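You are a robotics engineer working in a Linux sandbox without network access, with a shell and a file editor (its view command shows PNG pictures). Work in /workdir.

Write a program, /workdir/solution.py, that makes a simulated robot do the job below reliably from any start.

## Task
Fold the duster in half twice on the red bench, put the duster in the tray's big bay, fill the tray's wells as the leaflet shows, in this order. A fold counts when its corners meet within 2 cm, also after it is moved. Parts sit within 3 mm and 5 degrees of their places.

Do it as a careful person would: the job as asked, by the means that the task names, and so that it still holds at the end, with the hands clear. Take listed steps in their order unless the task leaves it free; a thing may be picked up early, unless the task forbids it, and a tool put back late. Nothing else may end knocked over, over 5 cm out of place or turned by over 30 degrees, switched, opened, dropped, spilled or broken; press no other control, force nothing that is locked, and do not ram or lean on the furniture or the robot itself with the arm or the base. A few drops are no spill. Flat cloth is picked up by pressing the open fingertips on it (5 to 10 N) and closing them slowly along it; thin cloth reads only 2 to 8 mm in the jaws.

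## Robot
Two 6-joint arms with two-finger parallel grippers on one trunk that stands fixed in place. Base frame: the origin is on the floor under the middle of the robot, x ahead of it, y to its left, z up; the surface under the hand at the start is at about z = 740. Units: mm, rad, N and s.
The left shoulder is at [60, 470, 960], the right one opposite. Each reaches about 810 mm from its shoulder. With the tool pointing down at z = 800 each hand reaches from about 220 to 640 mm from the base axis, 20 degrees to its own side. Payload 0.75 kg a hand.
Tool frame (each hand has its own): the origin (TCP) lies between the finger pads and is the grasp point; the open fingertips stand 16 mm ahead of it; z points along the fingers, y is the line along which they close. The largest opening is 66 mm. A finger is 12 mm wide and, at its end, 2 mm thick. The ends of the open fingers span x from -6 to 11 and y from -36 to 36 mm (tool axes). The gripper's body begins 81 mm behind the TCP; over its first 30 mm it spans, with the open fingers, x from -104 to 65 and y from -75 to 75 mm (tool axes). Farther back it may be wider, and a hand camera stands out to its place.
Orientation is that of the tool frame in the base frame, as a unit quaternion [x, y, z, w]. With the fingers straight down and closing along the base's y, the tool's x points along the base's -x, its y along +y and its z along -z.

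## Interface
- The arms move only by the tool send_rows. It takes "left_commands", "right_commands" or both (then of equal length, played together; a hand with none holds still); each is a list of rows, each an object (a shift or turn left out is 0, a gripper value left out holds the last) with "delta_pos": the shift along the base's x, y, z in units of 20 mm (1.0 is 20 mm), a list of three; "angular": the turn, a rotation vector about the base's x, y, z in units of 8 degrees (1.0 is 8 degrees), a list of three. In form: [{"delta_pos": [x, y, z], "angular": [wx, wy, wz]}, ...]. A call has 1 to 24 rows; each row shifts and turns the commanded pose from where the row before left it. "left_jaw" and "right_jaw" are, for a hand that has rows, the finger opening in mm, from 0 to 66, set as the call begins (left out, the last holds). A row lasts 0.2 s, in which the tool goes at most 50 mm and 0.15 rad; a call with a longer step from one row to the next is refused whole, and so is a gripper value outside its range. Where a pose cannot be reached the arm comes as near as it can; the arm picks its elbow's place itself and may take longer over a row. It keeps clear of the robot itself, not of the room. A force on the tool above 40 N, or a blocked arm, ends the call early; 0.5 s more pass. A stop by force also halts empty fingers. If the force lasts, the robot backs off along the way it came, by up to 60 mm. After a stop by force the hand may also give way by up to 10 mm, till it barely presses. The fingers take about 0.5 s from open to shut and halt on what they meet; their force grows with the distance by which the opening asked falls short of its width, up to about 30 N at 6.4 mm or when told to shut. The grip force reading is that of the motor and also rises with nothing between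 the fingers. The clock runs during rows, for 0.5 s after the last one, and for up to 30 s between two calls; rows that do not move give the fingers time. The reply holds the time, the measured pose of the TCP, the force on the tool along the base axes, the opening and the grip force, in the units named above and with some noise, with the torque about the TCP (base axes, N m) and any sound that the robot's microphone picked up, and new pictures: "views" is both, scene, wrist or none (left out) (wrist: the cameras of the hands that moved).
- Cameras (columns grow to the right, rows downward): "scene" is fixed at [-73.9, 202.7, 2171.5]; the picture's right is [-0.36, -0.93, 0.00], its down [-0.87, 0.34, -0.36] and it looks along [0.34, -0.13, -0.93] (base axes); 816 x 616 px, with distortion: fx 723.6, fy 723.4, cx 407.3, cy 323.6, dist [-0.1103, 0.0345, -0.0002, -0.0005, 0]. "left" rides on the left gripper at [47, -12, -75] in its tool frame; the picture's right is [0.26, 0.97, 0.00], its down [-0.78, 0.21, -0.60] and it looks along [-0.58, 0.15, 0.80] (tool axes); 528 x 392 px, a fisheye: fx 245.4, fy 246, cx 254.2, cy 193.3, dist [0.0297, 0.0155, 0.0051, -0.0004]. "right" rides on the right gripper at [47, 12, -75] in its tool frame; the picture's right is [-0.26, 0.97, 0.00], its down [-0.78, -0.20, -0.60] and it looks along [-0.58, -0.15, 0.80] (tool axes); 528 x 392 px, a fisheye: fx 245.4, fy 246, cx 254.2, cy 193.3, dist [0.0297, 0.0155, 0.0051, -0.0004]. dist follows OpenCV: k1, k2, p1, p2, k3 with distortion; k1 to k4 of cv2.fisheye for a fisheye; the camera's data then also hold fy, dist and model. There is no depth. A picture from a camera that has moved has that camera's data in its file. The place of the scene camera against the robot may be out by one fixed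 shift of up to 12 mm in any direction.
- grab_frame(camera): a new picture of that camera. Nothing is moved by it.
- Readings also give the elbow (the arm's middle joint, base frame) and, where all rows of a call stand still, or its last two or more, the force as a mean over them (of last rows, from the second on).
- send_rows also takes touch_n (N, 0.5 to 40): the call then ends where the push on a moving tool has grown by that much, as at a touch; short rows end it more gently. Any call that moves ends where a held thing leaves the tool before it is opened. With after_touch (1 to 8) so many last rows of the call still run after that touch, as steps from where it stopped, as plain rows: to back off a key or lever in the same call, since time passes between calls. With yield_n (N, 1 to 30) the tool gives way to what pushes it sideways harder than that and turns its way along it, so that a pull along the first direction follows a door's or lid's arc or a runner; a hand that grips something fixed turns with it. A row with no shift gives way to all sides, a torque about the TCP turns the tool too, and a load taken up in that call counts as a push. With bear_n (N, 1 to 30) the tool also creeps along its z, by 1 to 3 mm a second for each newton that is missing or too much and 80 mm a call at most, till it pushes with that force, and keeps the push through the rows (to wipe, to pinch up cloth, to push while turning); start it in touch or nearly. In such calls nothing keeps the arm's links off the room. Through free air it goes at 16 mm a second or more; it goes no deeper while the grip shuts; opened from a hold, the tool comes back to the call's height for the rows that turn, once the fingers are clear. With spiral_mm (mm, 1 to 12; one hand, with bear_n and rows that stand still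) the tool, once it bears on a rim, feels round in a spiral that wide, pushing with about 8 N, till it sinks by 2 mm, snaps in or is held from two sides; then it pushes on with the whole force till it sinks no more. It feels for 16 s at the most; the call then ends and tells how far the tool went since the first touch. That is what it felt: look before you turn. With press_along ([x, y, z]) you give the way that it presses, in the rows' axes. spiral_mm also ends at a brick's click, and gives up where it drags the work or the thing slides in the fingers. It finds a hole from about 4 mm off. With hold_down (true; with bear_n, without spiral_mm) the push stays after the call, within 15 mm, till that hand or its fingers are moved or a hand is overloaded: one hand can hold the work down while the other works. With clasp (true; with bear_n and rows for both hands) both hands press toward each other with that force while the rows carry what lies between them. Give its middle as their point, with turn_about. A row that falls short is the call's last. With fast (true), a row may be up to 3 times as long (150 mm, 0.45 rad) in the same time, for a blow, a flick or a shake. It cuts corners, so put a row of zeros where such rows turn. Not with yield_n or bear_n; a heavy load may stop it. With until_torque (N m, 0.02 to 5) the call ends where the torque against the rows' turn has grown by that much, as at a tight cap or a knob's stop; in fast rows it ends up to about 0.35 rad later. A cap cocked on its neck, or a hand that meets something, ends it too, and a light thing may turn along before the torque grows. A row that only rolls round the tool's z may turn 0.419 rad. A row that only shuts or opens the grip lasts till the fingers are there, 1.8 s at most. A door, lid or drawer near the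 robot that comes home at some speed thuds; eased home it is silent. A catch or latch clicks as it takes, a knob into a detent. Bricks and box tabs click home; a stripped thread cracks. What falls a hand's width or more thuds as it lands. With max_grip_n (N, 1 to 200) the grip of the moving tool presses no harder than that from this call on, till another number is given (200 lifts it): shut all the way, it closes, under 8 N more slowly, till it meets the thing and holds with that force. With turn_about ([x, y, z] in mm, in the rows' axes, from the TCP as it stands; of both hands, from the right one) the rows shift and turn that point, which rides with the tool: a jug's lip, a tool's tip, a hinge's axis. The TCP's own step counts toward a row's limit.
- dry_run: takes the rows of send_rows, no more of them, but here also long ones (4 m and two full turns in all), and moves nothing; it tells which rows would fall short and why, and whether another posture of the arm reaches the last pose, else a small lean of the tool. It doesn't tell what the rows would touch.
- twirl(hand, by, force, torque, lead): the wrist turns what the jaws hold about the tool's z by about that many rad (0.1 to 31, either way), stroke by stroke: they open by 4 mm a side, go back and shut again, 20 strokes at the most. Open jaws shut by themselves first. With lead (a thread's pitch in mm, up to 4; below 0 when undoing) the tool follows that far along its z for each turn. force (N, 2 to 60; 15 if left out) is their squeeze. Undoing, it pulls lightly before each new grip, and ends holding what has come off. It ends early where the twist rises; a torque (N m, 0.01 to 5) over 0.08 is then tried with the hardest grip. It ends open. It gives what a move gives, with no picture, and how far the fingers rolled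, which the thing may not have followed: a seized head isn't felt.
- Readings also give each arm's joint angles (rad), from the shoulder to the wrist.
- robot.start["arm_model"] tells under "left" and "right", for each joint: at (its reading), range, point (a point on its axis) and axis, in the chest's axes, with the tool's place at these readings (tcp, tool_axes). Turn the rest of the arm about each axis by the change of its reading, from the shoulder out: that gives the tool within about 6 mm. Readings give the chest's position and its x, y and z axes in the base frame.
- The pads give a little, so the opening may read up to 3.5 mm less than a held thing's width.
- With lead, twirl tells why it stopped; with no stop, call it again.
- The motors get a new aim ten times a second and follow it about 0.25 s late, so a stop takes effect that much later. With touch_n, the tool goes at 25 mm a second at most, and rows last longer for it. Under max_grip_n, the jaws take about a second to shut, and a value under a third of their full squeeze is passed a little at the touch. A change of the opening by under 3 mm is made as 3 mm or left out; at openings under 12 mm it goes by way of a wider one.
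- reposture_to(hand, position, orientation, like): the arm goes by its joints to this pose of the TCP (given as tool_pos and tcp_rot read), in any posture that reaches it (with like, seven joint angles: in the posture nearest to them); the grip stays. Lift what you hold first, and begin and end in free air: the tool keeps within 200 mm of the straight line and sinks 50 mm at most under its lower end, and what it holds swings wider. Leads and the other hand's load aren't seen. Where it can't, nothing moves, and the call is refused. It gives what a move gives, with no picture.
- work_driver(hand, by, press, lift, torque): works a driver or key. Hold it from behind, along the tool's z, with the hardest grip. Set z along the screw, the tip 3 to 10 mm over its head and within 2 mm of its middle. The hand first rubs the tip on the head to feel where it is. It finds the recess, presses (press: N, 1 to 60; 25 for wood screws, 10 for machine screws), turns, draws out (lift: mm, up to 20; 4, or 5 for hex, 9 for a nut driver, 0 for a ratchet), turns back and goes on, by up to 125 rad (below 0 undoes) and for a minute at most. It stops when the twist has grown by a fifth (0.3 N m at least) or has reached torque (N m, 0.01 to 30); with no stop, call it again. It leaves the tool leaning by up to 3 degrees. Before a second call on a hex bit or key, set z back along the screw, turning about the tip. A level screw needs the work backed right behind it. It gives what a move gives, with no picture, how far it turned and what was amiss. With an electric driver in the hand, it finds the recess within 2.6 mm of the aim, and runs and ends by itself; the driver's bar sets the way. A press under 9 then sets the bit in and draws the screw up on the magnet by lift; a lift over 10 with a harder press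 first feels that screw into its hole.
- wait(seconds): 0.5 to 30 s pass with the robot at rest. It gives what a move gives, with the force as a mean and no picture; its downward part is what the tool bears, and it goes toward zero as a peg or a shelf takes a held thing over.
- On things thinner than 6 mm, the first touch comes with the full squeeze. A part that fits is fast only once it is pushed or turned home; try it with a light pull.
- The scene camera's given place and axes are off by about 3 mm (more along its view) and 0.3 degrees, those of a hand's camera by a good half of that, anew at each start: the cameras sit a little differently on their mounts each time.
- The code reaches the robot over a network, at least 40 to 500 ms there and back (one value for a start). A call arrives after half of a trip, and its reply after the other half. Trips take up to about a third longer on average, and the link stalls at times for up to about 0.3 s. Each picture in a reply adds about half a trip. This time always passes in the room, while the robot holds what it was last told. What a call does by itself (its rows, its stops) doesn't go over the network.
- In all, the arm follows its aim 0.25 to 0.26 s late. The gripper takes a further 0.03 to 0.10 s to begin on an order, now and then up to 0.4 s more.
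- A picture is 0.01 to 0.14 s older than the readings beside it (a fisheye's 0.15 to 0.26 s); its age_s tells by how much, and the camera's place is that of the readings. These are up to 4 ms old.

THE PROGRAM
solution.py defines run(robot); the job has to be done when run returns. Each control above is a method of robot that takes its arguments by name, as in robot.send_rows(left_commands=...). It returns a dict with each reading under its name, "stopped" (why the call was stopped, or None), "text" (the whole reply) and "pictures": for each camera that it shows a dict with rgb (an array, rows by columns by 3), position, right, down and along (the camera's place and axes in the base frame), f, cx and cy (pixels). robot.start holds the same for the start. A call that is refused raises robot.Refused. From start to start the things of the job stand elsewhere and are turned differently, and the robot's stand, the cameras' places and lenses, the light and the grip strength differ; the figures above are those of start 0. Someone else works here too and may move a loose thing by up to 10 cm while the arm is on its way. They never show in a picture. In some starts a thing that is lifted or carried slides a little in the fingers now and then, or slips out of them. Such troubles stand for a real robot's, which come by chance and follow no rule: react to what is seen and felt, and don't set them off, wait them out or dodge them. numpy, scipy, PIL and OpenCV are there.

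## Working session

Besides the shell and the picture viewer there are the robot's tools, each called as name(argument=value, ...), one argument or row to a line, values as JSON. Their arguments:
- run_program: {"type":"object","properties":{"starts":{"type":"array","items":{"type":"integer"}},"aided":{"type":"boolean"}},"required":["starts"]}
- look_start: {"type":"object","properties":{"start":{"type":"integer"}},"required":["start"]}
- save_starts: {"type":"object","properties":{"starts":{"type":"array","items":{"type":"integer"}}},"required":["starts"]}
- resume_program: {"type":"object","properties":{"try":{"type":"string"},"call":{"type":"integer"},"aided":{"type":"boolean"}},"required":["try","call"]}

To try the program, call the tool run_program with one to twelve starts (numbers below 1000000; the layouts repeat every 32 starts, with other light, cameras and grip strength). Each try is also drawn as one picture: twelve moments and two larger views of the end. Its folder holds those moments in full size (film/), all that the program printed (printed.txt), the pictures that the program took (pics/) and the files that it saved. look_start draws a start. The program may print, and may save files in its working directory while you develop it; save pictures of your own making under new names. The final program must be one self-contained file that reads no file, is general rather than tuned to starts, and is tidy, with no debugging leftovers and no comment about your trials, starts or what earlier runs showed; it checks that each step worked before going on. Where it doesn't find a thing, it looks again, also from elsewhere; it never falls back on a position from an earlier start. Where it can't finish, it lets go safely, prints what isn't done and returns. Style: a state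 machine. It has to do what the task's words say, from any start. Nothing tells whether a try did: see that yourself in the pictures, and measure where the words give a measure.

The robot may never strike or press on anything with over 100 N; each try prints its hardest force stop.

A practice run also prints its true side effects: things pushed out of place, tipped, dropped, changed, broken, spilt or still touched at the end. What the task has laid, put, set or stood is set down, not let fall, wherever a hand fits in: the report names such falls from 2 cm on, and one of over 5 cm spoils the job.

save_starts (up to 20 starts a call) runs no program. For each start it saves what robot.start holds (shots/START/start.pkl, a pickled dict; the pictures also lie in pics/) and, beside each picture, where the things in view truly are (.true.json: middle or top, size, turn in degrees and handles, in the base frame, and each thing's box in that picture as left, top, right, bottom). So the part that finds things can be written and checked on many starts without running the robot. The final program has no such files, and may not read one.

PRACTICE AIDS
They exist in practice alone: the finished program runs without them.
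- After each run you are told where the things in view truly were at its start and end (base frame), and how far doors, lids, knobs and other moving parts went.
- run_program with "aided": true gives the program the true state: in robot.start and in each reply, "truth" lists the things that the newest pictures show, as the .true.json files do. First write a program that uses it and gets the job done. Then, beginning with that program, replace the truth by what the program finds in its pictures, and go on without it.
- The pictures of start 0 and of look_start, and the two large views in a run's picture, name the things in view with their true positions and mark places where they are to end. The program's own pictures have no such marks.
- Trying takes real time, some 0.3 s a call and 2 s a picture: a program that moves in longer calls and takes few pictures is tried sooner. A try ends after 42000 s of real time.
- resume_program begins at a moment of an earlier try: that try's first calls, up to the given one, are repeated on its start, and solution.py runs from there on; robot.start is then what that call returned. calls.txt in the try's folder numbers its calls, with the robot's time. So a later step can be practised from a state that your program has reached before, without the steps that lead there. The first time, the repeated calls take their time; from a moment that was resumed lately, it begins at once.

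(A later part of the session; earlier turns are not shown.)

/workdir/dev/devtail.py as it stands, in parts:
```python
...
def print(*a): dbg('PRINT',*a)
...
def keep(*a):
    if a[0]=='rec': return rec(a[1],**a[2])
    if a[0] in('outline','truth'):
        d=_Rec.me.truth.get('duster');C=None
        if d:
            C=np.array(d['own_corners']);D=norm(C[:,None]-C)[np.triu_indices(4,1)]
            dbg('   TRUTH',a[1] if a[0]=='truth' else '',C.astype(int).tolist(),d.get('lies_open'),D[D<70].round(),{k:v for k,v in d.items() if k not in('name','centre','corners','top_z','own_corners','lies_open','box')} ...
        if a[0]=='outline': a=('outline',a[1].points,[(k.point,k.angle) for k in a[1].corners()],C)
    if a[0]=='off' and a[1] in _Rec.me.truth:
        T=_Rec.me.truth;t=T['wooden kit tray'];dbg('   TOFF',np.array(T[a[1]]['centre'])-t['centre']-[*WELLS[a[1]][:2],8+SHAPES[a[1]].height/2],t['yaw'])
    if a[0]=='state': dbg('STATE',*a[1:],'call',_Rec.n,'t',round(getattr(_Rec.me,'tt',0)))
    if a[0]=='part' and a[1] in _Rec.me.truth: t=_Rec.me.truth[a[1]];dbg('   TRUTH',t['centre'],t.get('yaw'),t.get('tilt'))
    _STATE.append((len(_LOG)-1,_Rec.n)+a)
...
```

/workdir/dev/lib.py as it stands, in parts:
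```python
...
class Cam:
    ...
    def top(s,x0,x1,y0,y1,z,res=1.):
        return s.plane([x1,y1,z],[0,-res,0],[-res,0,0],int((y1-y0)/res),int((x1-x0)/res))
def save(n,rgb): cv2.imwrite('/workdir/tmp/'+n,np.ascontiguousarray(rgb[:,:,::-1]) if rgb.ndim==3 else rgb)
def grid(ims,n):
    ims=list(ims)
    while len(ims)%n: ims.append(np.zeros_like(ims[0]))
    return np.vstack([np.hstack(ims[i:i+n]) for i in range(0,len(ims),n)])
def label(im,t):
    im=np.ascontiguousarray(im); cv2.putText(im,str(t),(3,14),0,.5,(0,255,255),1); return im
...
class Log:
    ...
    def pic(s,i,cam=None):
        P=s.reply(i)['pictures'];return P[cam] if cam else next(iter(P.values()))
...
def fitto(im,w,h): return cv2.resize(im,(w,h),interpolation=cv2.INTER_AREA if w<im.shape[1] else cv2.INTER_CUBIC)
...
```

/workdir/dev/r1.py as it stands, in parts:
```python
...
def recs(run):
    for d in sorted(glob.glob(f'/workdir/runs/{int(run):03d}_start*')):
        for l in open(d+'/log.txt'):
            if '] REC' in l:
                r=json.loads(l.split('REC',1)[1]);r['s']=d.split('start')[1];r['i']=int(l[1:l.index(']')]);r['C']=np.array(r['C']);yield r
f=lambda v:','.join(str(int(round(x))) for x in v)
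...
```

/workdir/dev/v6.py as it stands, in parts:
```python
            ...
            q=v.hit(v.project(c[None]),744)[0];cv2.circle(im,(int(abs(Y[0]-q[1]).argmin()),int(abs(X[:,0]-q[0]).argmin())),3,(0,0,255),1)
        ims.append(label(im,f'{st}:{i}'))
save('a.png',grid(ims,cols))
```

```bash
cd /workdir/dev; cat src/00_head.py src/20_arm.py src/27_room.py
```

```text
"""Pack the wood care kit: spread and fold the duster, stow it, then fill the tray's wells.

Lengths are in mm and angles in rad. Places are given in the base frame; each arm is
calibrated against the bench and the tray, so that its true pose is known.
"""
import collections
import copy
import itertools
from dataclasses import dataclass

import cv2
import numpy as np
from scipy import ndimage
from scipy.optimize import least_squares
from scipy.spatial.transform import Rotation

BENCH_Z = 740.0
BENCH_SIZE = (700.0, 1300.0)
TRAY_SIZE = (356.0, 232.0)
TRAY_RIM_Z = BENCH_Z + 32
TRAY_PLATE_Z = BENCH_Z + 24
TRAY_FLOOR_Z = BENCH_Z + 8
BIG_BAY = (63.0, 0.0, 214.0, 216.0)     # middle and size in the tray's frame
WELL_BAY = (-111.0, 0.0, 118.0, 216.0)

# The leaflet's plan in the order of its steps: middle and size of each part's well.
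WELLS = {
    "beeswax tin": (-80.0, 0.0, 50.0),
    "soap bottle": (-80.0, -68.0, 38.0),
    "oil bottle": (-80.0, 68.0, 38.0),
    "cork rubber": (-145.0, -66.0, 32.0, 48.0),
    "cream filler stick": (-145.0, -6.0, 20.0, 20.0),
    "red filler stick": (-145.0, 37.0, 20.0, 20.0),
    "black filler stick": (-145.0, 80.0, 20.0, 20.0),
}

HANDS = ("left", "right")
LEFT_SHOULDER = np.array([60.0, 470.0])
OPEN = 66.0
TIP = 16.0
UP = np.array([0.0, 0.0, 1.0])
DOWN = np.diag([-1.0, 1.0, -1.0])
DEG = np.pi / 180


class Trouble(Exception):
    """A step could not be carried out."""
# ---------------------------------------------------------------- arms

UPPER_ARM = np.array([60.0, 0.0, 300.0])
FOREARM = 300.0
HAND_LENGTH = 199.7
JOINT_FRICTION = np.array([2.2, 14.0, 6.5, 1.0, 3.0, 3.0]) * 1e-3   # as lag behind the aim
JOINT_SOFTNESS = np.array([0, 3.27, 0.87, 3.33, 5.73, 0]) * 1e-6      # per N mm
HAND_WEIGHT, ELBOW_WEIGHT = 15.0, 3.67


class Arm:
    """Kinematics of one arm, its readings, and the error between read and true poses.

    The error holds six joint offsets, a shift and turn of the shoulder, and a shift and
    turn of the camera on its mount (mm and degrees).
    """

    def __init__(self, name, start):
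        model = start["arm_model"][name]
        self.name = name
        self.side = 1 if name == "left" else -1
        self.shoulder = np.round(start["chest position"]) + model["point"][1]
        self.signs = np.array([-self.side, 1, 1, -self.side, 1, -self.side])
        self.low, self.high = np.delete(model["range"], 2, axis=0).T
        self.error = np.zeros(18)
        self.lag = np.zeros(6)
        self.held = None
        self.read(start)
        self.resync()
        view = View(start["pictures"][name])
        p, axes = self.read_pose
        self.mount = (view.position - p) @ axes, axes.T @ view.axes

    def read(self, reply):
        self.read_pose = (np.array(reply[self.name + "_tool_pos"], float),
                          Rotation.from_quat(reply[self.name + "_tcp_rot"]).as_matrix())
        self.joints = np.delete(reply[self.name + "_joint angles"], 2) * self.signs
        self.gap = reply[self.name + "_finger_gap"]
        self.force = np.array(reply.get(self.name + "_mean force", reply[self.name + "_ft_force"]))
        self.p, self.axes = self.true_pose(*self.read_pose, self.joints)

    def resync(self):
        """Take the pose that the arm has come to rest in as the one it aims at."""
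        self.p, self.axes = self.true_pose(*self.read_pose, self.joints)
        self.aim = self.p, self.axes
        self.aim_joints = self.solve(*self.read_pose)
        self.command = self.offset(*self.read_pose, self.aim_joints,
                                   self.sag(self.aim_joints) + self.lag)

    def chain(self, q):
        """Elbow, wrist, TCP and the axes of the forearm's end and of the tool."""
        axes = rot_z(q[0]) @ rot_y(q[1])
        elbow = self.shoulder + axes @ UPPER_ARM
        fore = axes @ rot_y(q[2]) @ rot_z(q[3])
        wrist = elbow + fore[:, 2] * FOREARM
        tool = fore @ rot_y(q[4]) @ rot_z(q[5])
        return elbow, wrist, wrist + tool[:, 2] * HAND_LENGTH, fore, tool

    def solve(self, p, axes):
        """Joint angles for a read pose; the elbow is straight where it is too far."""
        wrist = p - axes[:, 2] * HAND_LENGTH - self.shoulder
        upper, crook = norm(UPPER_ARM), np.arctan2(UPPER_ARM[0], UPPER_ARM[2])
        cosine = (wrist @ wrist - upper ** 2 - FOREARM ** 2) / (2 * upper * FOREARM)
        bend = np.arccos(np.clip(cosine, -1, 1))
        lift = (np.arctan2(norm(wrist[:2]), wrist[2])
                - np.arctan2(FOREARM * np.sin(bend), upper + FOREARM * np.cos(bend)))
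        rest = (rot_z(heading(wrist)) @ rot_y(lift + bend)).T @ axes
        return np.array([heading(wrist), lift - crook, bend + crook, heading(rest[:, 2]),
                         np.arccos(np.clip(rest[2, 2], -1, 1)), np.arctan2(rest[2, 1], -rest[2, 0])])

    def slack(self, p, axes):
        """The least angle by which a true pose keeps the joints off their ends, and the
        elbow and the wrist from standing straight."""
        q = self.as_read(p, axes)[2]
        return min(*(q - self.low - 0.05), *(self.high - q - 0.05), (q[2] - 0.42) / 2,
                   q[4] - 0.2, 1.45 - abs(q[3]))

    def stretch(self, p, axes):
        return norm(p - axes[:, 2] * HAND_LENGTH - self.shoulder)

    def reaches(self, p, axes):
        return self.slack(p, axes) > 0.02

    def offset(self, p, axes, q, change):
        before, after = self.chain(q), self.chain(q + change)
        return p + after[2] - before[2], after[4] @ before[4].T @ axes

    def give(self, q, lever):
        """How far the joints yield to one newton that pushes the hand up, lever mm from the wrist."""
        elbow, wrist, _, fore, tool = self.chain(q)
        out, hand = along(q[0]), tool[:, 2] * lever
        moment = np.cross(hand, -UP) @ fore
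        return -JOINT_SOFTNESS * [0, out @ (wrist + hand - self.shoulder), out @ (wrist + hand - elbow),
                                  moment[2], moment[1], 0]

    def sag(self, q):
        """How far the joints' aims must lead for the arm to hang at q."""
        lead = self.give(q, 100) * HAND_WEIGHT
        lead[1] -= JOINT_SOFTNESS[1] * ELBOW_WEIGHT * along(q[0]) @ (self.chain(q)[0] - self.shoulder)
        return lead

    def true_pose(self, p, axes, q, error=None):
        error = self.error if error is None else error
        p, axes = self.offset(p, axes, q, error[:6] * DEG)
        base = turn(error[9:12] * DEG)
        return self.shoulder + error[6:9] + base @ (p - self.shoulder), base @ axes

    def as_read(self, p, axes):
        """The readings (place, axes, joints) at which the tool truly has this pose."""
        read_p, read_axes = p, axes
        for _ in range(3):
            got_p, got_axes = self.true_pose(read_p, read_axes, self.solve(read_p, read_axes))
            read_p, read_axes = read_p + p - got_p, read_axes @ got_axes.T @ axes
        read_axes = turn(turn_of(read_axes))
        return read_p, read_axes, self.solve(read_p, read_axes)

    def locate(self, view, error=None):
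        """The view of this hand's camera from where it truly was."""
        error = self.error if error is None else error
        p, axes = self.true_pose(*view.reading, error)
        view = view.placed(p + axes @ (self.mount[0] + error[12:15]),
                           axes @ turn(error[15:] * DEG) @ self.mount[1])
        view.tool = p, axes
        return view

    def view(self, picture):
        view = View(picture)
        axes = view.axes @ self.mount[1].T
        view.reading = view.position - axes @ self.mount[0], axes, self.joints
        view.clear = finger_free(view.placed(*self.mount), self.gap)
        return self.locate(view)

    def bearing(self, p):
        return heading(p - self.shoulder)

    def eased(self, p, yaw, tilt=(0.0, 0.0, 0.0), most=60 * DEG, tip=0.0):
        """The pose with the point tip mm ahead of the TCP at p, leaning outward as little as
        it must beyond the given tilt; None where it is out of reach."""
        for lean in np.arange(0, most + 1e-6, 2.5 * DEG):
            axes = attitude(yaw, tilt + leaning(self.bearing(p), lean))
            if self.reaches(p - axes[:, 2] * tip, axes):
                return p - axes[:, 2] * tip, axes
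        return None

    def gazing(self, p, target, below=22 * DEG):
        """A pose at p whose camera has the target this far off the fingers' direction."""
        sight = np.asarray(target, float) - p
        slope = np.arctan2(norm(sight[:2]) + 47, 75 - sight[2])
        poses = (self.eased(np.array(p, float), heading(sight),
                            leaning(heading(sight), (slope - below) * share))
                 for share in (1, 0.8, 0.6, 0.4, 0))
        return next(filter(None, poses), None)

    @property
    def rest(self):
        return np.array([270.0, self.side * 490.0, 1010.0]), attitude(0)

    def spell(self, p, axes):
        """A pose as seven numbers that can be blended without passing the wrist's end."""
        bearing = self.bearing(p)
        return np.r_[p, bearing + wrap(yaw_of(axes) - bearing), tilt_of(axes)]

    def way(self, start, end, count):
        """Poses from start to end: straight, or by the joints where that would flip the wrist."""
        marks = np.linspace(self.spell(*start), self.spell(*end), count + 1)[1:]
        poses = [(mark[:3], attitude(mark[3], mark[4:])) for mark in marks]
        least = min(self.slack(*start), self.slack(*end), 0) - 0.06
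        if all(self.slack(*pose) > least for pose in poses[::2]):
            return poses
        dbg("by joints", self.name, start[0], end[0])
        joints = np.linspace(self.as_read(*start)[2], self.as_read(*end)[2], count + 1)[1:]
        return [self.true_pose(*self.chain(q)[2::2], q) for q in joints]

    def row_to(self, p, axes):
        """The row that brings the tool to a true pose, allowing for sag and friction."""
        read_p, read_axes, q = self.as_read(p, axes)
        self.lag = np.clip(self.lag + 12 * (q - self.aim_joints), -JOINT_FRICTION, JOINT_FRICTION)
        command = self.offset(read_p, read_axes, q, self.sag(q) + self.lag)
        row = np.r_[command[0] - self.command[0], turn_of(command[1] @ self.command[1].T)]
        self.aim, self.aim_joints, self.command = (p, axes), q, command
        return row


class Rig:
    """Moves the arms between true poses and takes pictures."""

    def __init__(self, robot):
        self.robot = robot
        self.left, self.right = (Arm(name, robot.start) for name in HANDS)
        self.arms = self.left, self.right
        self.scene_error = np.zeros(6)
        self.halt = None

    def other(self, arm):
        return self.left if arm is self.right else self.right

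    def take(self, reply):
        for arm in self.arms:
            arm.read(reply)
        short = [key for key in reply if "out of reach" in key]
        self.halt = reply["stopped"] or (short[0] if short else None)

    def send(self, rows, jaws=None, **options):
        """Play rows (arm -> array) in as many calls as it takes; False if they were cut short."""
        for arm, gap in (jaws or {}).items():
            options[arm.name + "_jaw"] = float(np.clip(gap, 0, OPEN))
        count = len(next(iter(rows.values())))
        for part in np.array_split(np.arange(count), -(-count // 24)):
            for arm, table in rows.items():
                options[arm.name + "_commands"] = [
                    {"delta_pos": (row[:3] / 20).tolist(), "angular": (row[3:] / (8 * DEG)).tolist()}
                    for row in np.asarray(table, float)[part]]
            self.take(self.robot.send_rows(**options))
            if self.halt:
                for arm in rows:
                    arm.resync()
                return False
        return True

    def move(self, routes, speed=180.0, jaws=None, free=True, rest=1, **options):
        """Lead arms through their waypoints (arm -> list of true poses), keeping in step.

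        After a free move the arm is taken to be where it was aimed, so that the next move
        makes up for what it missed. Without free, a miss stays on as a push.
        """
        rows = {arm: [] for arm in routes}
        for leg in zip(*routes.values()):
            spans = [arm.spell(*pose) - arm.spell(*arm.aim) for arm, pose in zip(routes, leg)]
            count = int(np.ceil(max(max(norm(s[:3]) / (0.2 * speed), norm(s[3:]) / 0.125, 0.5)
                                    for s in spans)))
            for poses in zip(*[arm.way(arm.aim, pose, count) for arm, pose in zip(routes, leg)]):
                row = {arm: arm.row_to(*pose) for arm, pose in zip(routes, poses)}
                pieces = 1 + int(max(max(norm(r[:3]) / 49, norm(r[3:]) / 0.148) for r in row.values()))
                for arm in routes:
                    rows[arm] += [row[arm] / pieces] * pieces
        done = self.send({arm: table + [np.zeros(6)] * rest for arm, table in rows.items()},
                         jaws, **options)
        if free:
            for arm in routes:
                arm.resync()
        return done

    def settle(self, poses, within=1.5, tries=3):
        """Correct arms in free air (arm -> true pose) till they are there."""
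        for _ in range(tries):
            off = {arm: [pose] for arm, pose in poses.items()
                   if norm(arm.p - pose[0]) > within
                   or norm(turn_of(pose[1] @ arm.axes.T)) > within * 0.7 * DEG}
            if not off:
                return
            self.move(off)

    def grip(self, jaws, rows=3, **options):
        return self.send({arm: np.zeros((rows, 6)) for arm in jaws}, jaws, **options)

    def look(self, arm):
        return arm.view(self.robot.grab_frame(camera=arm.name)["pictures"][arm.name])

    def scene_view(self, picture):
        view = View(picture).nudged(self.scene_error)
        view.clear = arm_free(view, {arm: arm.joints for arm in self.arms})
        return view

    def overview(self):
        return self.scene_view(self.robot.grab_frame(camera="scene")["pictures"]["scene"])
# ---------------------------------------------------------------- room for the hands

@dataclass
class Block:
    """An upright obstacle: its place (x, y, yaw), its diameter or two sides, its top, and the
    middle and size of a hollow in it."""
    place: tuple
    size: tuple
    top: float
    hollow: tuple = None

    def distance(self, points):
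        points = to_local(self.place, points)
        beyond = np.maximum(outside_by(points, 0, 0, *self.size), points[..., 2] - self.top)
        return np.maximum(beyond, -outside_by(points, *self.hollow)) if self.hollow else beyond


SHOULDER_BEAM = Block((60, 0, 0), (244, 1200), 865)
TRAVEL_Z = BENCH_Z + 160


def lattice(*spans, step):
    return box_corners(*(np.linspace(a, b, 2 + int((b - a) / step)) for a, b in spans))


# The hand behind the fingers in tool axes: rail, camera, bracket and wrist.
HAND_BOXES = np.array([((-35, 35), (-76, 76), (-110, -68)), ((35, 66), (-30, 30), (-110, -70)),
                       ((-133, -35), (-28, 28), (-145, -85)), ((-38, 38), (-38, 38), (-235, -110))])
FOREARM_RADIUS = 45.0
HAND_BODY = np.concatenate([lattice(*box, step=28) for box in HAND_BOXES])
FINGER_BODY = np.concatenate([(piece[:, None] + piece[None])[np.triu_indices(len(piece))] / 2
                              for piece in FINGER])


def hand_points(pose, gap):
    finger = FINGER_BODY + [0, gap / 2, 0]
    return pose[0] + np.r_[HAND_BODY, finger, finger * [1, -1, 1]] @ pose[1].T


def room(pose, gap, blocks):
    """How far the hand keeps from the blocks, and its body from the bench."""
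    points = hand_points(pose, gap)
    return min(points[:len(HAND_BODY), 2].min() - BENCH_Z - 5,
               SHOULDER_BEAM.distance(points).min() - 12,
               *(block.distance(points).min() for block in blocks))


def apart(poses, gap):
    """The distance between the two hands and forearms in these poses (arm -> pose)."""
    def forearm(arm):
        return arm.chain(arm.solve(*poses[arm]))[:2]

    distances = []
    for arm, other in itertools.permutations(poses):
        points = hand_points(poses[other], gap)
        own = (points - poses[arm][0]) @ poses[arm][1]
        beyond = np.maximum(HAND_BOXES[..., 0] - own[:, None], own[:, None] - HAND_BOXES[..., 1])
        distances += [(norm(np.maximum(beyond, 0)) + np.minimum(beyond.max(-1), 0)).min(),
                      segment_distance(points, *forearm(arm)).min() - FOREARM_RADIUS,
                      segment_distance(np.linspace(*forearm(other), 12), *forearm(arm)).min()
                      - 2 * FOREARM_RADIUS]
    return min(distances)


def pitched(p, yaw, pitch, tip=0.0):
    """The pose with level jaws, leaning along yaw, whose point tip mm ahead of the TCP is at p."""
    axes = attitude(yaw, leaning(yaw, pitch))
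    return np.asarray(p, float) - axes[:, 2] * tip, axes


def shifted(pose, by):
    return pose[0] + by, pose[1]


def best_pose(arm, p, cost, gap, blocks, tip=0.0, margin=8.0, yaws=np.arange(-180, 180, 7.5) * DEG,
              also=lambda pose: True):
    """The pose with level jaws at p of the least cost(yaw, pitch) that has reach and room."""
    choices = itertools.product(yaws, np.arange(-50, 51, 5) * DEG)
    for price, yaw, pitch in sorted((cost(*choice), *choice) for choice in choices):
        if price == np.inf:
            break
        pose = pitched(p, yaw, pitch, tip)
        if (arm.stretch(*pose) < 595 and room(pose, gap, blocks) > margin and arm.reaches(*pose)
                and also(pose)):
            return pose
    return None


def pair_poses(tips, yaws, before, blocks):
    """Poses of both hands with their fingertips at tips: as near to upright, to their yaws and
    to the poses before as reach and room allow."""
    arms = list(tips)
    yaws = {arm: arm.bearing(tips[arm]) + np.clip(wrap(yaws[arm] - arm.bearing(tips[arm])), -2.6, 2.6)
            for arm in arms}
    weights = np.tile([1.3, 1.3, 1.2], 2)
    last = np.concatenate([tilt_of(before[arm][1]) for arm in arms])
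    away = np.concatenate([leaning(heading(along(arm.bearing(tips[arm])) + unit(tips[other] - tips[arm])), 0.7)
                           for arm, other in itertools.permutations(arms)])

    def poses(values):
        axes = {arm: attitude(yaws[arm] + swing, (x, y, 0))
                for arm, (x, y, swing) in zip(arms, values.reshape(2, 3))}
        return {arm: (tips[arm] - axes[arm][:, 2] * TIP, axes[arm]) for arm in arms}

    def shortfalls(values):
        pair = poses(values)
        return np.maximum([26 - apart(pair, 22)] + [
            short for arm, pose in pair.items() for short in (
                11 - room(pose, 22, blocks), 12 - 150 * arm.slack(*pose), arm.stretch(*pose) - 588)], 0)

    for first in (last, away):
        values = least_squares(lambda v: np.r_[weights * v, 0.5 * (v - last), 0.4 * shortfalls(v)],
                               first + 0.01, diff_step=1e-4, xtol=3e-3, ftol=1e-3, max_nfev=30).x
        if shortfalls(values).max() < 7:
            return poses(values)
    raise Trouble("the hands have no room to hold the duster there")


def aloft(arm, pose, z=TRAVEL_Z):
    """The pose raised to at least this height, drawn in toward the shoulder if it has to be."""
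    p = at_height(pose[0], max(pose[0][2], z))
    for back in range(0, 90, 10):
        if arm.slack(p - along(arm.bearing(p)) * back, pose[1]) > -0.02:
            return p - along(arm.bearing(p)) * back, pose[1]
    return p, pose[1]


def travel(rig, poses, jaws=None, speed=220.0, **options):
    """Take hands to their poses (arm -> pose) over the top of what stands on the bench."""
    return rig.move({arm: [aloft(arm, arm.aim), aloft(arm, pose), pose]
                     for arm, pose in poses.items()}, speed, jaws, rest=2, **options)
```

```bash
cd /workdir/dev; cat r1.py | head -20; cat > r3.py <<'E'
from r1 import *
for r in recs('052'):
    C=r['C'];t=r['tag']
    if t=='before':
        near=np.argsort(C[:,0])[:2];near=near[np.argsort(-C[near,1])];stage=1
        far=sorted([i for i in range(4) if i not in near],key=lambda i:-C[i,1]);o=[far[0],near[0],near[1],far[1]]
    if t=='strip': stage=2;S=C;i0=r['i']
    if t=='over' and stage==2: print(r['s'],i0,r['i'],'before C-D',f(S[o[2]]-S[o[3]]),'B-A',f(S[o[1]]-S[o[0]]),' held C-D',f(C[o[2]]-C[o[3]]),'B-A',f(C[o[1]]-C[o[0]]),'B',f(C[o[1]]),'C',f(C[o[2]]))
E
python r3.py
```

```text
import sys,json,glob,numpy as np,collections,re
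def recs(run):
    for d in sorted(glob.glob(f'/workdir/runs/{int(run):03d}_start*')):
        for l in open(d+'/log.txt'):
            if '] REC' in l:
                r=json.loads(l.split('REC',1)[1]);r['s']=d.split('start')[1];r['i']=int(l[1:l.index(']')]);r['C']=np.array(r['C']);yield r
f=lambda v:','.join(str(int(round(x))) for x in v)
if __name__=='__main__':
  out=collections.defaultdict(list)
  for r in recs(sys.argv[1]):
    C=r['C']
    if r['tag']=='before': near=np.argsort(C[:,0])[:2];near=near[np.argsort(-C[near,1])];m=r['margin']
    if r['tag']=='pinched':
        out[r['v']].append(f"{r['s']}:{r['i']} m{m} g{r['gaps']}".replace(', ',','))
    if r['tag']=='over': out[r['v']][-1]+=' b'+f(r['blunt'])
    if r['tag']=='F1':
        far=[i for i in range(4) if i not in near];far=sorted(far,key=lambda i:-C[i,1])
        out[r['v']][-1]+=f" [{r['i']}] "+' | '.join(f(C[a]-C[b]) for a,b in zip(near,far))
  for v in sorted(out): print(v,*out[v],sep='\n  ')
0 177 200 before C-D -7,3,0 B-A 2,-5,0  held C-D -4,8,8 B-A 6,-1,0 B 316,83,743 C 368,108,796
0 525 547 before C-D 3,3,2 B-A -4,-7,0  held C-D 1,-10,12 B-A 26,42,8 B 329,111,754 C 375,89,815
1 281 302 before C-D -4,8,-2 B-A 9,10,-2  held C-D -2,-4,12 B-A 2,4,0 B 332,115,744 C 384,90,803
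1 441 462 before C-D 4,-4,13 B-A -1,-17,5  held C-D -65,132,62 B-A 18,70,0 B 324,73,741 C 384,78,814
10 255 276 before C-D 1,-2,0 B-A -8,1,-3  held C-D -86,157,62 B-A 39,101,11 B 319,104,752 C 371,109,807
10 349 370 before C-D 10,-2,-8 B-A -11,-1,-3  held C-D -86,124,47 B-A 34,92,9 B 314,68,750 C 373,81,792
2 502 523 before C-D 9,-1,5 B-A 11,-9,-8  held C-D 1,-6,2 B-A 18,4,13 B 335,73,756 C 377,83,801
22 186 207 before C-D 10,5,-1 B-A 3,-1,7  held C-D -3,-8,8 B-A 15,30,0 B 331,113,745 C 378,88,798
22 331 352 before C-D 21,5,1 B-A -4,-1,2  held C-D -4,-23,7 B-A 15,34,-1 B 327,123,749 C 378,79,797
24 216 237 before C-D 9,3,14 B-A -2,-13,16  held C-D 4,-14,36 B-A 15,12,-7 B 342,90,741 C 390,77,827
24 341 365 before C-D 11,22,23 B-A -10,-10,17  held C-D 2,-13,14 B-A -3,14,-17 B 324,96,741 C 389,74,806
4 339 363 before C-D -4,-2,-6 B-A -12,-4,0  held C-D 1,7,5 B-A 12,35,-4 B 333,120,752 C 379,101,809
4 574 595 before C-D 6,0,9 B-A 24,-4,9  held C-D -88,225,43 B-A 89,177,0 B 350,122,741 C 379,101,803
8 354 379 before C-D -1,5,10 B-A 9,3,0  held C-D 3,2,21 B-A -1,-1,0 B 322,105,741 C 376,100,820
8 500 521 before C-D -6,4,3 B-A 4,-9,4  held C-D 10,-4,23 B-A 8,11,-5 B 322,106,742 C 374,98,819
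8 708 729 before C-D 3,-1,-1 B-A 12,10,-16  held C-D 2,6,19 B-A -2,-12,8 B 327,71,749 C 375,98,815
9 216 237 before C-D -7,0,3 B-A 13,3,1  held C-D 1,7,3 B-A 28,45,11 B 417,131,753 C 436,97,795
9 400 422 before C-D 5,14,-2 B-A 8,-7,3  held C-D 2,16,1 B-A 39,65,-3 B 413,135,751 C 431,99,802
9 765 786 before C-D 0,6,0 B-A 1,-6,10  held C-D 6,15,1 B-A 16,17,-8 B 407,134,743 C 434,93,800
```

```bash
cd /workdir/dev; cat > r3.py <<'E'
from r1 import *
for r in recs('051'):
    C=r['C'];t=r['tag']
    if t=='before':
        near=np.argsort(C[:,0])[:2];near=near[np.argsort(-C[near,1])];stage=1
        far=sorted([i for i in range(4) if i not in near],key=lambda i:-C[i,1]);o=[far[0],near[0],near[1],far[1]]
    A,B,Cc,D=C[o] if 'o' in dir() else C
    if t=='strip': print(r['s'],r['i'],r['p'],'B-A',f(B-A),'C-D',f(Cc-D))
    if t in('carried',): print('     carried',r['gap'],'C-D',f(Cc-D))
    if t in('down2','F2','near','W0','W1'): print('    ',t,r['i'],'B-A',f(B-A),'C-A',f(Cc-A),'D-A',f(D-A), ('tip-A '+f(np.array(r['tip'])-A)) if 'tip' in r else '')
E
python r3.py; grep -n -A22 "^def wipe_off" src_v5/43_pinch.py
```

```text
0 245 [34, 24, 65, 0, 744] B-A 5,-7,2 C-D 9,1,0
     carried 2.0 C-D 8,145,97
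     down2 259 B-A 6,-6,0 C-A 22,-42,32 D-A -31,-204,-2 tip-A 65,-23,12
     F2 263 B-A 6,-6,1 C-A 31,-24,37 D-A -32,-204,-2 
10 395 [34, 24, 35, 0, 744] B-A -5,4,1 C-D -2,2,1
     carried 2.3 C-D -2,-3,12
     down2 408 B-A -7,3,6 C-A 3,-23,33 D-A 5,-19,21 tip-A 36,-19,11
     F2 412 B-A -7,4,5 C-A 8,10,24 D-A 8,-5,14 
     near 432 B-A -6,6,4 C-A 8,8,16 D-A 2,-7,10 
     W0 442 B-A -6,5,2 C-A 5,8,6 D-A 0,-7,6 
     W1 454 B-A -6,6,2 C-A 5,9,5 D-A -2,-6,6 
10 597 [34, 24, 35, 1, 741] B-A 1,-1,5 C-D 12,-5,1
     carried 3.1 C-D 10,4,11
     down2 610 B-A 16,-7,15 C-A 21,-34,14 D-A 13,-40,3 tip-A 41,-32,7
     F2 615 B-A 9,-1,12 C-A 24,-5,13 D-A 12,-9,19 
     near 635 B-A 7,-3,12 C-A 23,-12,13 D-A 7,-16,18 
     W0 645 B-A 8,1,8 C-A 22,-2,10 D-A -1,-3,9 
     W1 656 B-A 7,2,7 C-A 21,0,8 D-A -1,-2,7 
12 772 [42, 32, 35, 0, 741] B-A -2,-3,6 C-D 2,9,1
     carried 2.3 C-D -5,4,4
     down2 785 B-A -4,-1,7 C-A 8,-27,33 D-A 9,-32,29 tip-A 35,-35,15
     F2 789 B-A -6,-1,6 C-A 7,-5,20 D-A 0,-22,16 
     near 820 B-A -12,3,4 C-A -4,-10,28 D-A -14,-16,19 
     W0 830 B-A -11,4,3 C-A -9,8,4 D-A -16,-9,5 
     W1 842 B-A -11,5,3 C-A -6,6,3 D-A -14,-10,4 
15 371 [42, 32, 65, 1, 741] B-A -11,-3,2 C-D -8,0,-2
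     carried 2.3 C-D -54,49,8
     down2 384 B-A -13,1,2 C-A -31,-16,23 D-A 27,-52,30 tip-A 64,-30,14
     F2 389 B-A -14,1,1 C-A -32,-9,3 D-A 41,-36,35 
     near 421 B-A -15,7,1 C-A -27,2,0 D-A 7,-12,7 
     W0 431 B-A -14,12,0 C-A -29,7,0 D-A -6,-13,4 
     W1 442 B-A -15,12,0 C-A -29,8,0 D-A -9,-12,4 
22 254 [34, 24, 65, 0, 744] B-A -7,-10,5 C-D 11,-2,-1
     carried 2.3 C-D -14,-7,-28
     down2 267 B-A -14,-3,3 C-A -11,-24,11 D-A 13,-31,22 tip-A 62,-35,13
     F2 271 B-A -15,-3,3 C-A -14,-24,10 D-A 11,-33,5 
     near 306 B-A -16,3,3 C-A -27,-16,4 D-A -11,-28,4 
     W0 316 B-A -15,3,2 C-A -26,-17,4 D-A -14,-29,4 
     W1 327 B-A -15,3,1 C-A -25,-20,4 D-A -12,-32,4 
22 600 [34, 24, 65, 1, 741] B-A 12,-2,6 C-D 11,-4,-4
     carried 2.3 C-D -24,28,37
     down2 613 B-A 11,0,7 C-A 24,-31,35 D-A 52,-62,18 tip-A 65,-17,12
     F2 618 B-A 11,0,9 C-A 12,29,7 D-A 48,-38,17 
     near 638 B-A 9,-3,7 C-A 22,23,6 D-A 32,-55,16 
     W0 648 B-A 9,-2,4 C-A 20,25,3 D-A 8,16,0 
     W1 659 B-A 9,-1,4 C-A 19,27,3 D-A 6,20,0 
8 294 [42, 32, 65, 0, 744] B-A 3,2,1 C-D 12,5,1
     carried 2.2 C-D 9,-6,12
     down2 308 B-A -1,3,1 C-A 31,-61,30 D-A 25,-52,22 tip-A 67,-36,14
     F2 312 B-A -2,3,1 C-A 16,2,24 D-A 11,-16,23 
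     near 344 B-A -2,3,1 C-A 15,-6,22 D-A 2,-18,21 
     W0 354 B-A -2,3,1 C-A 18,0,10 D-A 3,-7,11 
     W1 365 B-A -3,3,1 C-A 17,2,6 D-A 2,-5,9 
8 582 [42, 32, 35, 1, 744] B-A -1,-5,8 C-D 5,-1,6
     carried 2.2 C-D 0,-2,14
     down2 596 B-A -1,-6,10 C-A 15,-43,37 D-A 16,-40,24 tip-A 38,-39,13
     F2 601 B-A 0,-2,6 C-A 23,8,21 D-A 5,-12,9 
     near 634 B-A -1,-2,5 C-A 13,-12,29 D-A -7,-14,5 
     W0 644 B-A -2,-1,3 C-A 17,2,6 D-A -10,-10,4 
     W1 659 B-A -2,-1,3 C-A 18,3,6 D-A -9,-8,2 
158:def wipe_off(rig, arms, stroke):
159-    """Let go of an edge with a stroke that flattens what the jaws had gathered."""
160-    rig.grip(dict.fromkeys(arms, 18), rows=4)
161-    rig.move({arm: [shifted(arm.aim, stroke), aloft(arm, shifted(arm.aim, stroke + UP * 50), 0)] for arm in arms},
162-             speed=50)
163-    dbg("   wiped", [rig.look(arm) and "" for arm in arms])
164-
165-
166-class Hold:
167-    """Both hands holding the duster along a line.
168-
169-    The span is that line's length, and the yaws are the hands' headings when it runs along y.
170-    """
171-
172-    def __init__(self, rig, site, span=None, yaws=None):
173-        self.rig, self.site = rig, site
174-        self.span = span or norm(self.line()) + 3
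175-        self.yaws = yaws or {arm: yaw_of(arm.axes) - self.swing() for arm in rig.arms}
176-        self.last = {arm: arm.aim for arm in rig.arms}
177-
178-    def line(self):
179-        return tip_of(self.rig.left) - tip_of(self.rig.right)
180-
```

```bash
cd /workdir/dev; cat > r4.py <<'E'
import sys,glob,re,collections
T=collections.defaultdict(list)
for d in sorted(glob.glob(f'/workdir/runs/{int(sys.argv[1]):03d}_start*')):
    out=[];last=None
    for l in open(d+'/log.txt'):
        w=l.split()
        if len(w)<2: continue
        if w[1]=='STATE':
            t=int(w[-1])
            if last: T[last[0]].append(t-last[1])
            last=w[2],t
            k={'shake_out':'SH','spread':'sp','fold_once':'F1','fold_again':'F2','clear_lane':'c','stow':'ST','seat':'se','hand_over':'ho'}.get(w[2])
            if k: out.append(k+(w[0][:-1].replace('[','@') if k in('SH','sp','F1') and len(sys.argv)>2 else ''))
        if w[1]=='see': out.append(str(round(float(w[2])*100)))
        if w[1]=='PRINT': out.append('!'+''.join(x[0] for x in w[3:]))
    print(d.split('start')[1]+':',' '.join(out),'t',last[1])
for k,v in T.items(): print(k,len(v),sum(v),round(sum(v)/len(v)),end='; ')
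E
python r4.py 052 i; grep -h PRINT ../runs/052_start*/log.txt | cut -d' ' -f3- | sort | uniq -c | sort -rn
```

```text
0: 29 c c 29 sp@94 SH@94 93 F1@142 51 F2 !tdthdnlf 51 sp@214 88 F1@238 !tdthdnlf 100 sp@272 95 F1@293 sp@296 SH@296 79 sp@347 SH@347 96 F1@397 51 F2 !thcgatde 51 c 51 sp@469 93 F1@489 51 F2 27 27 ST sp@575 SH@575 !tlhcgatdc 32 sp@615 SH@615 87 F1@663 !tdthdnlf 98 sp@697 94 F1@717 sp@720 SH@720 !dtdinfaitbbtbtiniiwtsbiniiwtobiniiwtcriniiwtcfsiniiwtrfsiniiwtbfsiniiw t 1596
1: 24 c 24 sp@66 SH@66 75 sp@117 SH@117 !trhdnhtd 20 sp@173 SH@173 72 sp@222 87 F1@245 51 F2 26 26 ST sp@330 SH@330 !trhcgatdc 14 sp@355 SH@355 83 F1@406 49 F2 !tdthdnlf 49 sp@476 89 F1@498 sp@501 78 F1@522 sp@525 !tdeinwisb 78 SH@539 39 sp@587 SH@587 68 sp@635 SH@635 !tlhdnhtd 28 sp@669 SH@669 !tlhcgatdc 18 sp@694 SH@694 !dtdinfaitbbtbtiniiwtsbiniiwtobiniiwtcriniiwtcfsiniiwtrfsiniiwtbfsiniiw t 1555
10: 27 c c 27 sp@87 SH@87 !trhdnhtd 19 sp@140 SH@140 83 c 82 F1@219 51 F2 !tdthdnlf 56 sp@290 80 F1@313 50 F2 !tdthdnlf 48 sp@384 SH@384 72 F1@433 !tdthdnlf 84 sp@466 84 F1@486 !tdthdnlf 97 c 97 sp@545 91 F1@565 !tdthdnlf 94 sp@598 86 F1@618 !tdthdnlf 98 sp@651 82 F1@672 !tdthdnlf !dtdinfaitbbtbtiniiwtsbiniiwtobiniiwtcriniiwtcfsiniiwtrfsiniiwtbfsiniiw t 1518
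2: 27 c c c 27 sp@101 SH@101 !tlhdnhtd 25 sp@133 SH@133 64 sp@185 SH@185 58 sp@233 SH@233 89 sp@284 74 sp@304 SH@304 !trhdnhtd 61 c 61 sp@375 SH@375 !tlhdnhtd 60 sp@392 SH@392 91 F1@442 sp@445 84 F1@467 51 F2 !tdthdnlf 52 sp@537 52 sp@559 SH@559 86 sp@613 73 F1@637 sp@640 76 F1@661 sp@664 SH@664 !dtdinfaitbbtbtiniiwtsbiniiwtobiniiwtcriniiwtcfsiniiwtrfsiniiwtbfsiniiw t 1556
22: 27 sp@49 SH@49 83 F1@97 !tdthdnlf 101 sp@130 90 F1@150 52 F2 !tdthdnlf 53 sp@221 56 sp@244 SH@244 95 F1@296 52 F2 !tdthdnlf 53 sp@366 SH@366 31 sp@415 SH@415 !trhcgatdc 14 sp@440 SH@440 !trhdnhtd 16 sp@456 SH@456 !tlhcgatdc 21 sp@481 SH@481 78 sp@530 SH@530 !trhcgatdc 27 sp@571 SH@571 28 sp@621 SH@621 49 sp@669 SH@669 !dtdinfaitbbtbtiniiwtsbiniiwtobiniiwtcriniiwtcfsiniiwtrfsiniiwtbfsiniiw t 1589
24: 28 c c c c 28 sp@128 SH@128 84 F1@180 51 F2 !tdthdnlf 46 sp@251 SH@251 85 F1@305 47 F2 26 !thhnrtstd 26 ST sp@391 SH@391 !trhcgatdc 23 sp@416 SH@416 !tlhcgatdc 21 sp@441 SH@441 !tlhcgatdc 21 sp@467 SH@467 84 F1@516 !tdthdnlf 91 sp@550 !tlhdnhtd 89 SH@570 !tdcnbl 84 F1@584 sp@587 77 F1@607 sp@610 72 F1@631 sp@634 62 sp@654 85 sp@675 SH@675 !dtdinfaitbbtbtiniiwtsbiniiwtobiniiwtcriniiwtcfsiniiwtrfsiniiwtbfsiniiw t 1563
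3: 26 c c c c c 26 sp@143 SH@143 23 c 23 sp@216 SH@216 87 F1@267 51 F2 sp@302 !trhdnhtd 51 SH@321 !trhcgatdc 33 sp@361 SH@361 !tlhcgatdc 19 sp@386 SH@386 !trhcgatdc 31 sp@426 SH@426 79 sp@475 69 sp@497 86 F1@517 50 F2 !tlhdnhtd 20 sp@579 SH@579 32 sp@631 SH@631 69 sp@680 SH@680 !dtdinfaitbbtbtiniiwtsbiniiwtobiniiwtcriniiwtcfsiniiwtrfsiniiwtbfsiniiw t 1535
4: 28 c c c c c 28 sp@142 SH@142 93 F1@195 48 F2 sp@231 55 sp@252 SH@252 95 F1@304 48 F2 27 27 ST sp@391 SH@391 !trhcgatdc 12 sp@416 SH@416 68 sp@464 !tdcnbmsir6(htfottpila4N(rafatstcpintmo 44 sp@488 SH@488 80 F1@539 49 F2 !tdthdnlf 62 sp@609 SH@609 49 sp@661 SH@661 57 sp@715 SH@715 !tdcnbl 55 sp@729 SH@729 !dtdinfaitbbtbtiniiwtsbiniiwtobiniiwtcriniiwtcfsiniiwtrfsiniiwtbfsiniiw t 1555
8: 29 c c c c 29 sp@118 SH@118 66 c 66 sp@190 !tlhdnhtd 65 sp@211 SH@211 81 sp@264 SH@264 75 F1@318 51 F2 !tdthdnlf 50 sp@393 50 sp@415 SH@415 80 F1@464 50 F2 26 26 ST sp@549 SH@549 !trhdnhtd 26 sp@571 SH@571 !trhcgatdc 19 sp@596 SH@596 76 sp@648 73 F1@671 50 F2 !tdthdnlf 49 sp@743 !dtdinfaitbbtbtiniiwtsbiniiwtobiniiwtcriniiwtcfsiniiwtrfsiniiwtbfsiniiw t 1532
9: 20 c c c c 20 sp@130 SH@130 89 F1@180 52 F2 !thhnrthtdt 28 sp@244 SH@244 !tlhcgatdc 21 sp@269 SH@269 82 sp@323 !trhdnhtd 81 sp@342 75 F1@363 51 F2 !thhnrthtdt 29 sp@429 SH@429 42 sp@476 SH@476 !tlhcgatdc 24 sp@501 SH@501 61 sp@550 SH@550 70 sp@601 SH@601 !trhcgatdc 25 sp@626 SH@626 94 F1@675 !tdthdnlf 100 sp@708 88 F1@729 51 F2 !thhnrthtdt !dtdinfaitbbtbtiniiwtsbiniiwtobiniiwtcriniiwtcfsiniiwtrfsiniiwtbfsiniiw t 1549
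survey 10 550 55; find_parts 10 42 4; read_duster 159 1432 9; clear_lane 36 891 25; spread 115 1503 13; shake_out 81 7608 94; fold_once 43 1775 41; check_strip 23 177 8; fold_again 23 1343 58; smooth 5 152 30; check_packet 5 55 11; stow 5 20 4;      11 fold_again: the duster's trailing hem did not lie flat
     10 fold_once: the duster's trailing hem did not lie flat
     10 Not done: the duster is not folded and in the big bay; the beeswax tin is not in its well; the soap bottle is not in its well; the oil bottle is not in its well; the cork rubber is not in its well; the cream filler stick is not in its well; the red filler stick is not in its well; the black filler stick is not in its well
      9 shake_out: the right hand can't get at the duster's corner
      8 shake_out: the left hand can't get at the duster's corner
      5 shake_out: the right hand does not hold the duster
      3 shake_out: the left hand does not hold the duster
      3 fold_again: the hands have no room to hold the duster there
      2 spread: the right hand does not hold the duster
      2 spread: the left hand does not hold the duster
      2 shake_out: the duster could not be lifted
      1 spread: the duster's edge is not where it should be
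      1 spread: the duster could not be moved: stopped in row 6 (right hand): the force on the tool passed its limit at 40 N (the readings are from after the stop); the commanded pose is now the measured one
      1 smooth: the hands have no room to smooth the duster
      1 fold_again: the left hand does not hold the duster
      1 fold_again: the hands can't get at the duster's edges
```

```bash
cd /workdir/dev; grep -h '"over"' ../runs/052_start{10,0,9}/log.txt | cut -c1-330 | sed 's/ //g'; cat > v7.py <<'E'
# v7.py run cols start:idx,... : last scene picture at or before idx, with true corners
import sys,json
from lib import *
ims=[];cols=int(sys.argv[2]);w=1560//cols
for a in sys.argv[3:]:
    st,ii=a.split(':');l=Log(sys.argv[1],st)
    for i in map(int,ii.split(',')):
        while 'scene' not in l.L[i][2]['pictures']: i-=1
        im=np.ascontiguousarray(Cam(l.pic(i,'scene')).top(220,720,-220,280,742,w/500))
        t=l.L[i][2].get('truth') or []
        for x in (t['things'] if isinstance(t,dict) else t):
            if x['name']=='duster':
                for k,c in enumerate(x['own_corners']): cv2.putText(im,str(k),(int((280-c[1])*w/500)-4,int((720-c[0])*w/500)+4),0,.45,(0,0,255),2)
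        ims.append(label(fitto(im,w,w),f'{st}:{i}'))
save('a.png',grid(ims,cols))
E
python v7.py 052 7 0:296,347,720 1:117,222,501,525,587,635 2:185,233,284,304,445,613,640 22:415,530,621,669 3:216,475,497,631,680 4:464,661,715 8:190,264,648 9:323,476,550,601
```

```text
[239]REC{"tag":"over","C":[[377.0,233.0,794.0],[312.0,222.0,746.0],[318.0,-86.0,741.0],[374.0,-83.0,789.0]],"ends":[[308.1,217.9,742.0],[317.7,-82.7,742.0]],"blunt":[3.0,2.7]}
[276]REC{"tag":"over","C":[[319.0,104.0,752.0],[280.0,3.0,741.0],[457.0,-48.0,745.0],[371.0,109.0,807.0]],"ends":[[320.1,94.6,742.0],[279.3,-53.4,742.0]],"blunt":[1.6,18.0]}
[333]REC{"tag":"over","C":[[318.0,-81.0,750.0],[378.0,-80.0,794.0],[375.0,215.0,807.0],[331.0,219.0,760.0]],"ends":[[323.1,217.9,742.0],[313.9,-81.4,742.0]],"blunt":[4.0,6.1]}
[370]REC{"tag":"over","C":[[459.0,-43.0,745.0],[373.0,81.0,792.0],[314.0,68.0,750.0],[280.0,-24.0,741.0]],"ends":[[306.4,62.8,742.0],[253.3,-65.4,742.0]],"blunt":[7.5,99.0]}
[452]REC{"tag":"over","C":[[323.0,-68.0,746.0],[336.0,220.0,745.0],[367.0,227.0,816.0],[363.0,-63.0,814.0]],"ends":[[318.7,224.7,742.0],[329.3,-65.3,742.0]],"blunt":[5.6,1.4]}
[506]REC{"tag":"over","C":[[366.0,-79.0,810.0],[377.0,224.0,799.0],[324.0,226.0,751.0],[324.0,-81.0,746.0]],"ends":[[313.2,212.7,742.0],[320.6,-74.0,742.0]],"blunt":[5.3,2.4]}
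[584]REC{"tag":"over","C":[[322.0,-50.0,755.0],[350.0,239.0,741.0],[382.0,240.0,808.0],[377.0,-76.0,792.0]],"ends":[[334.8,246.5,742.0],[324.3,-64.3,742.0]],"blunt":[10.3,15.6]}
[637]REC{"tag":"over","C":[[374.0,-86.0,792.0],[374.0,234.0,795.0],[323.0,226.0,741.0],[319.0,-78.0,741.0]],"ends":[[310.2,214.1,742.0],[318.2,-73.9,742.0]],"blunt":[6.8,4.9]}
[691]REC{"tag":"over","C":[[377.0,-81.0,791.0],[377.0,229.0,794.0],[320.0,225.0,746.0],[321.0,-83.0,741.0]],"ends":[[310.8,212.2,742.0],[320.5,-80.5,742.0]],"blunt":[4.7,1.8]}
[161]REC{"tag":"over","C":[[321.0,240.0,747.0],[316.0,-74.0,741.0],[367.0,-85.0,789.0],[362.0,220.0,792.0]],"ends":[[325.1,239.7,742.0],[317.2,-69.5,742.0]],"blunt":[1.4,1.6]}
[200]REC{"tag":"over","C":[[310.0,84.0,743.0],[372.0,100.0,788.0],[368.0,108.0,796.0],[316.0,83.0,743.0]],"ends":[[312.6,77.1,742.0],[322.7,-32.9,742.0]],"blunt":[2.0,1.2]}
[258]REC{"tag":"over","C":[[312.0,-82.0,741.0],[325.0,212.0,753.0],[371.0,229.0,814.0],[376.0,-66.0,807.0]],"ends":[[315.6,230.7,742.0],[313.0,-78.3,742.0]],"blunt":[12.8,1.6]}
[417]REC{"tag":"over","C":[[372.0,223.0,812.0],[318.0,240.0,743.0],[298.0,-69.0,741.0],[371.0,-84.0,804.0]],"ends":[[315.4,239.5,742.0],[302.1,-64.0,742.0]],"blunt":[3.2,0.9]}
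[509]REC{"tag":"over","C":[[320.0,225.0,741.0],[366.0,220.0,793.0],[380.0,-81.0,793.0],[319.0,-87.0,744.0]],"ends":[[321.8,229.0,742.0],[319.1,-81.6,742.0]],"blunt":[2.0,0.7]}
[547]REC{"tag":"over","C":[[303.0,69.0,746.0],[329.0,111.0,754.0],[375.0,89.0,815.0],[374.0,99.0,803.0]],"ends":[[322.6,103.0,742.0],[310.5,-44.2,742.0]],"blunt":[3.5,0.8]}
[683]REC{"tag":"over","C":[[376.0,-76.0,817.0],[384.0,216.0,817.0],[312.0,232.0,742.0],[337.0,-52.0,752.0]],"ends":[[315.9,234.8,742.0],[316.4,-72.4,742.0]],"blunt":[0.2,18.4]}
[200]REC{"tag":"over","C":[[367.0,202.0,741.0],[385.0,-107.0,741.0],[429.0,-98.0,789.0],[429.0,210.0,793.0]],"ends":[[361.9,199.2,742.0],[380.4,-105.6,742.0]],"blunt":[3.2,2.7]}
[237]REC{"tag":"over","C":[[389.0,86.0,742.0],[435.0,90.0,792.0],[436.0,97.0,795.0],[417.0,131.0,753.0]],"ends":[[389.0,81.1,742.0],[390.0,-30.3,742.0]],"blunt":[2.9,1.1]}
[384]REC{"tag":"over","C":[[435.0,203.0,801.0],[428.0,-79.0,794.0],[376.0,-96.0,747.0],[375.0,218.0,741.0]],"ends":[[374.8,212.7,742.0],[372.1,-95.7,742.0]],"blunt":[0.7,0.8]}
[422]REC{"tag":"over","C":[[413.0,135.0,751.0],[431.0,99.0,802.0],[429.0,83.0,801.0],[374.0,70.0,754.0]],"ends":[[373.7,86.1,742.0],[373.9,-34.4,742.0]],"blunt":[25.6,2.1]}
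[694]REC{"tag":"over","C":[[420.0,208.0,800.0],[423.0,-78.0,788.0],[395.0,-120.0,748.0],[369.0,184.0,742.0]],"ends":[[365.5,177.8,742.0],[387.1,-100.9,742.0]],"blunt":[0.5,2.1]}
[749]REC{"tag":"over","C":[[429.0,197.0,807.0],[428.0,-94.0,787.0],[388.0,-117.0,744.0],[367.0,194.0,742.0]],"ends":[[365.4,190.7,742.0],[381.0,-114.0,742.0]],"blunt":[0.5,2.7]}
[786]REC{"tag":"over","C":[[407.0,134.0,743.0],[434.0,93.0,800.0],[428.0,78.0,799.0],[391.0,117.0,751.0]],"ends":[[379.9,128.7,742.0],[377.0,-24.1,742.0]],"blunt":[17.4,7.8]}
```

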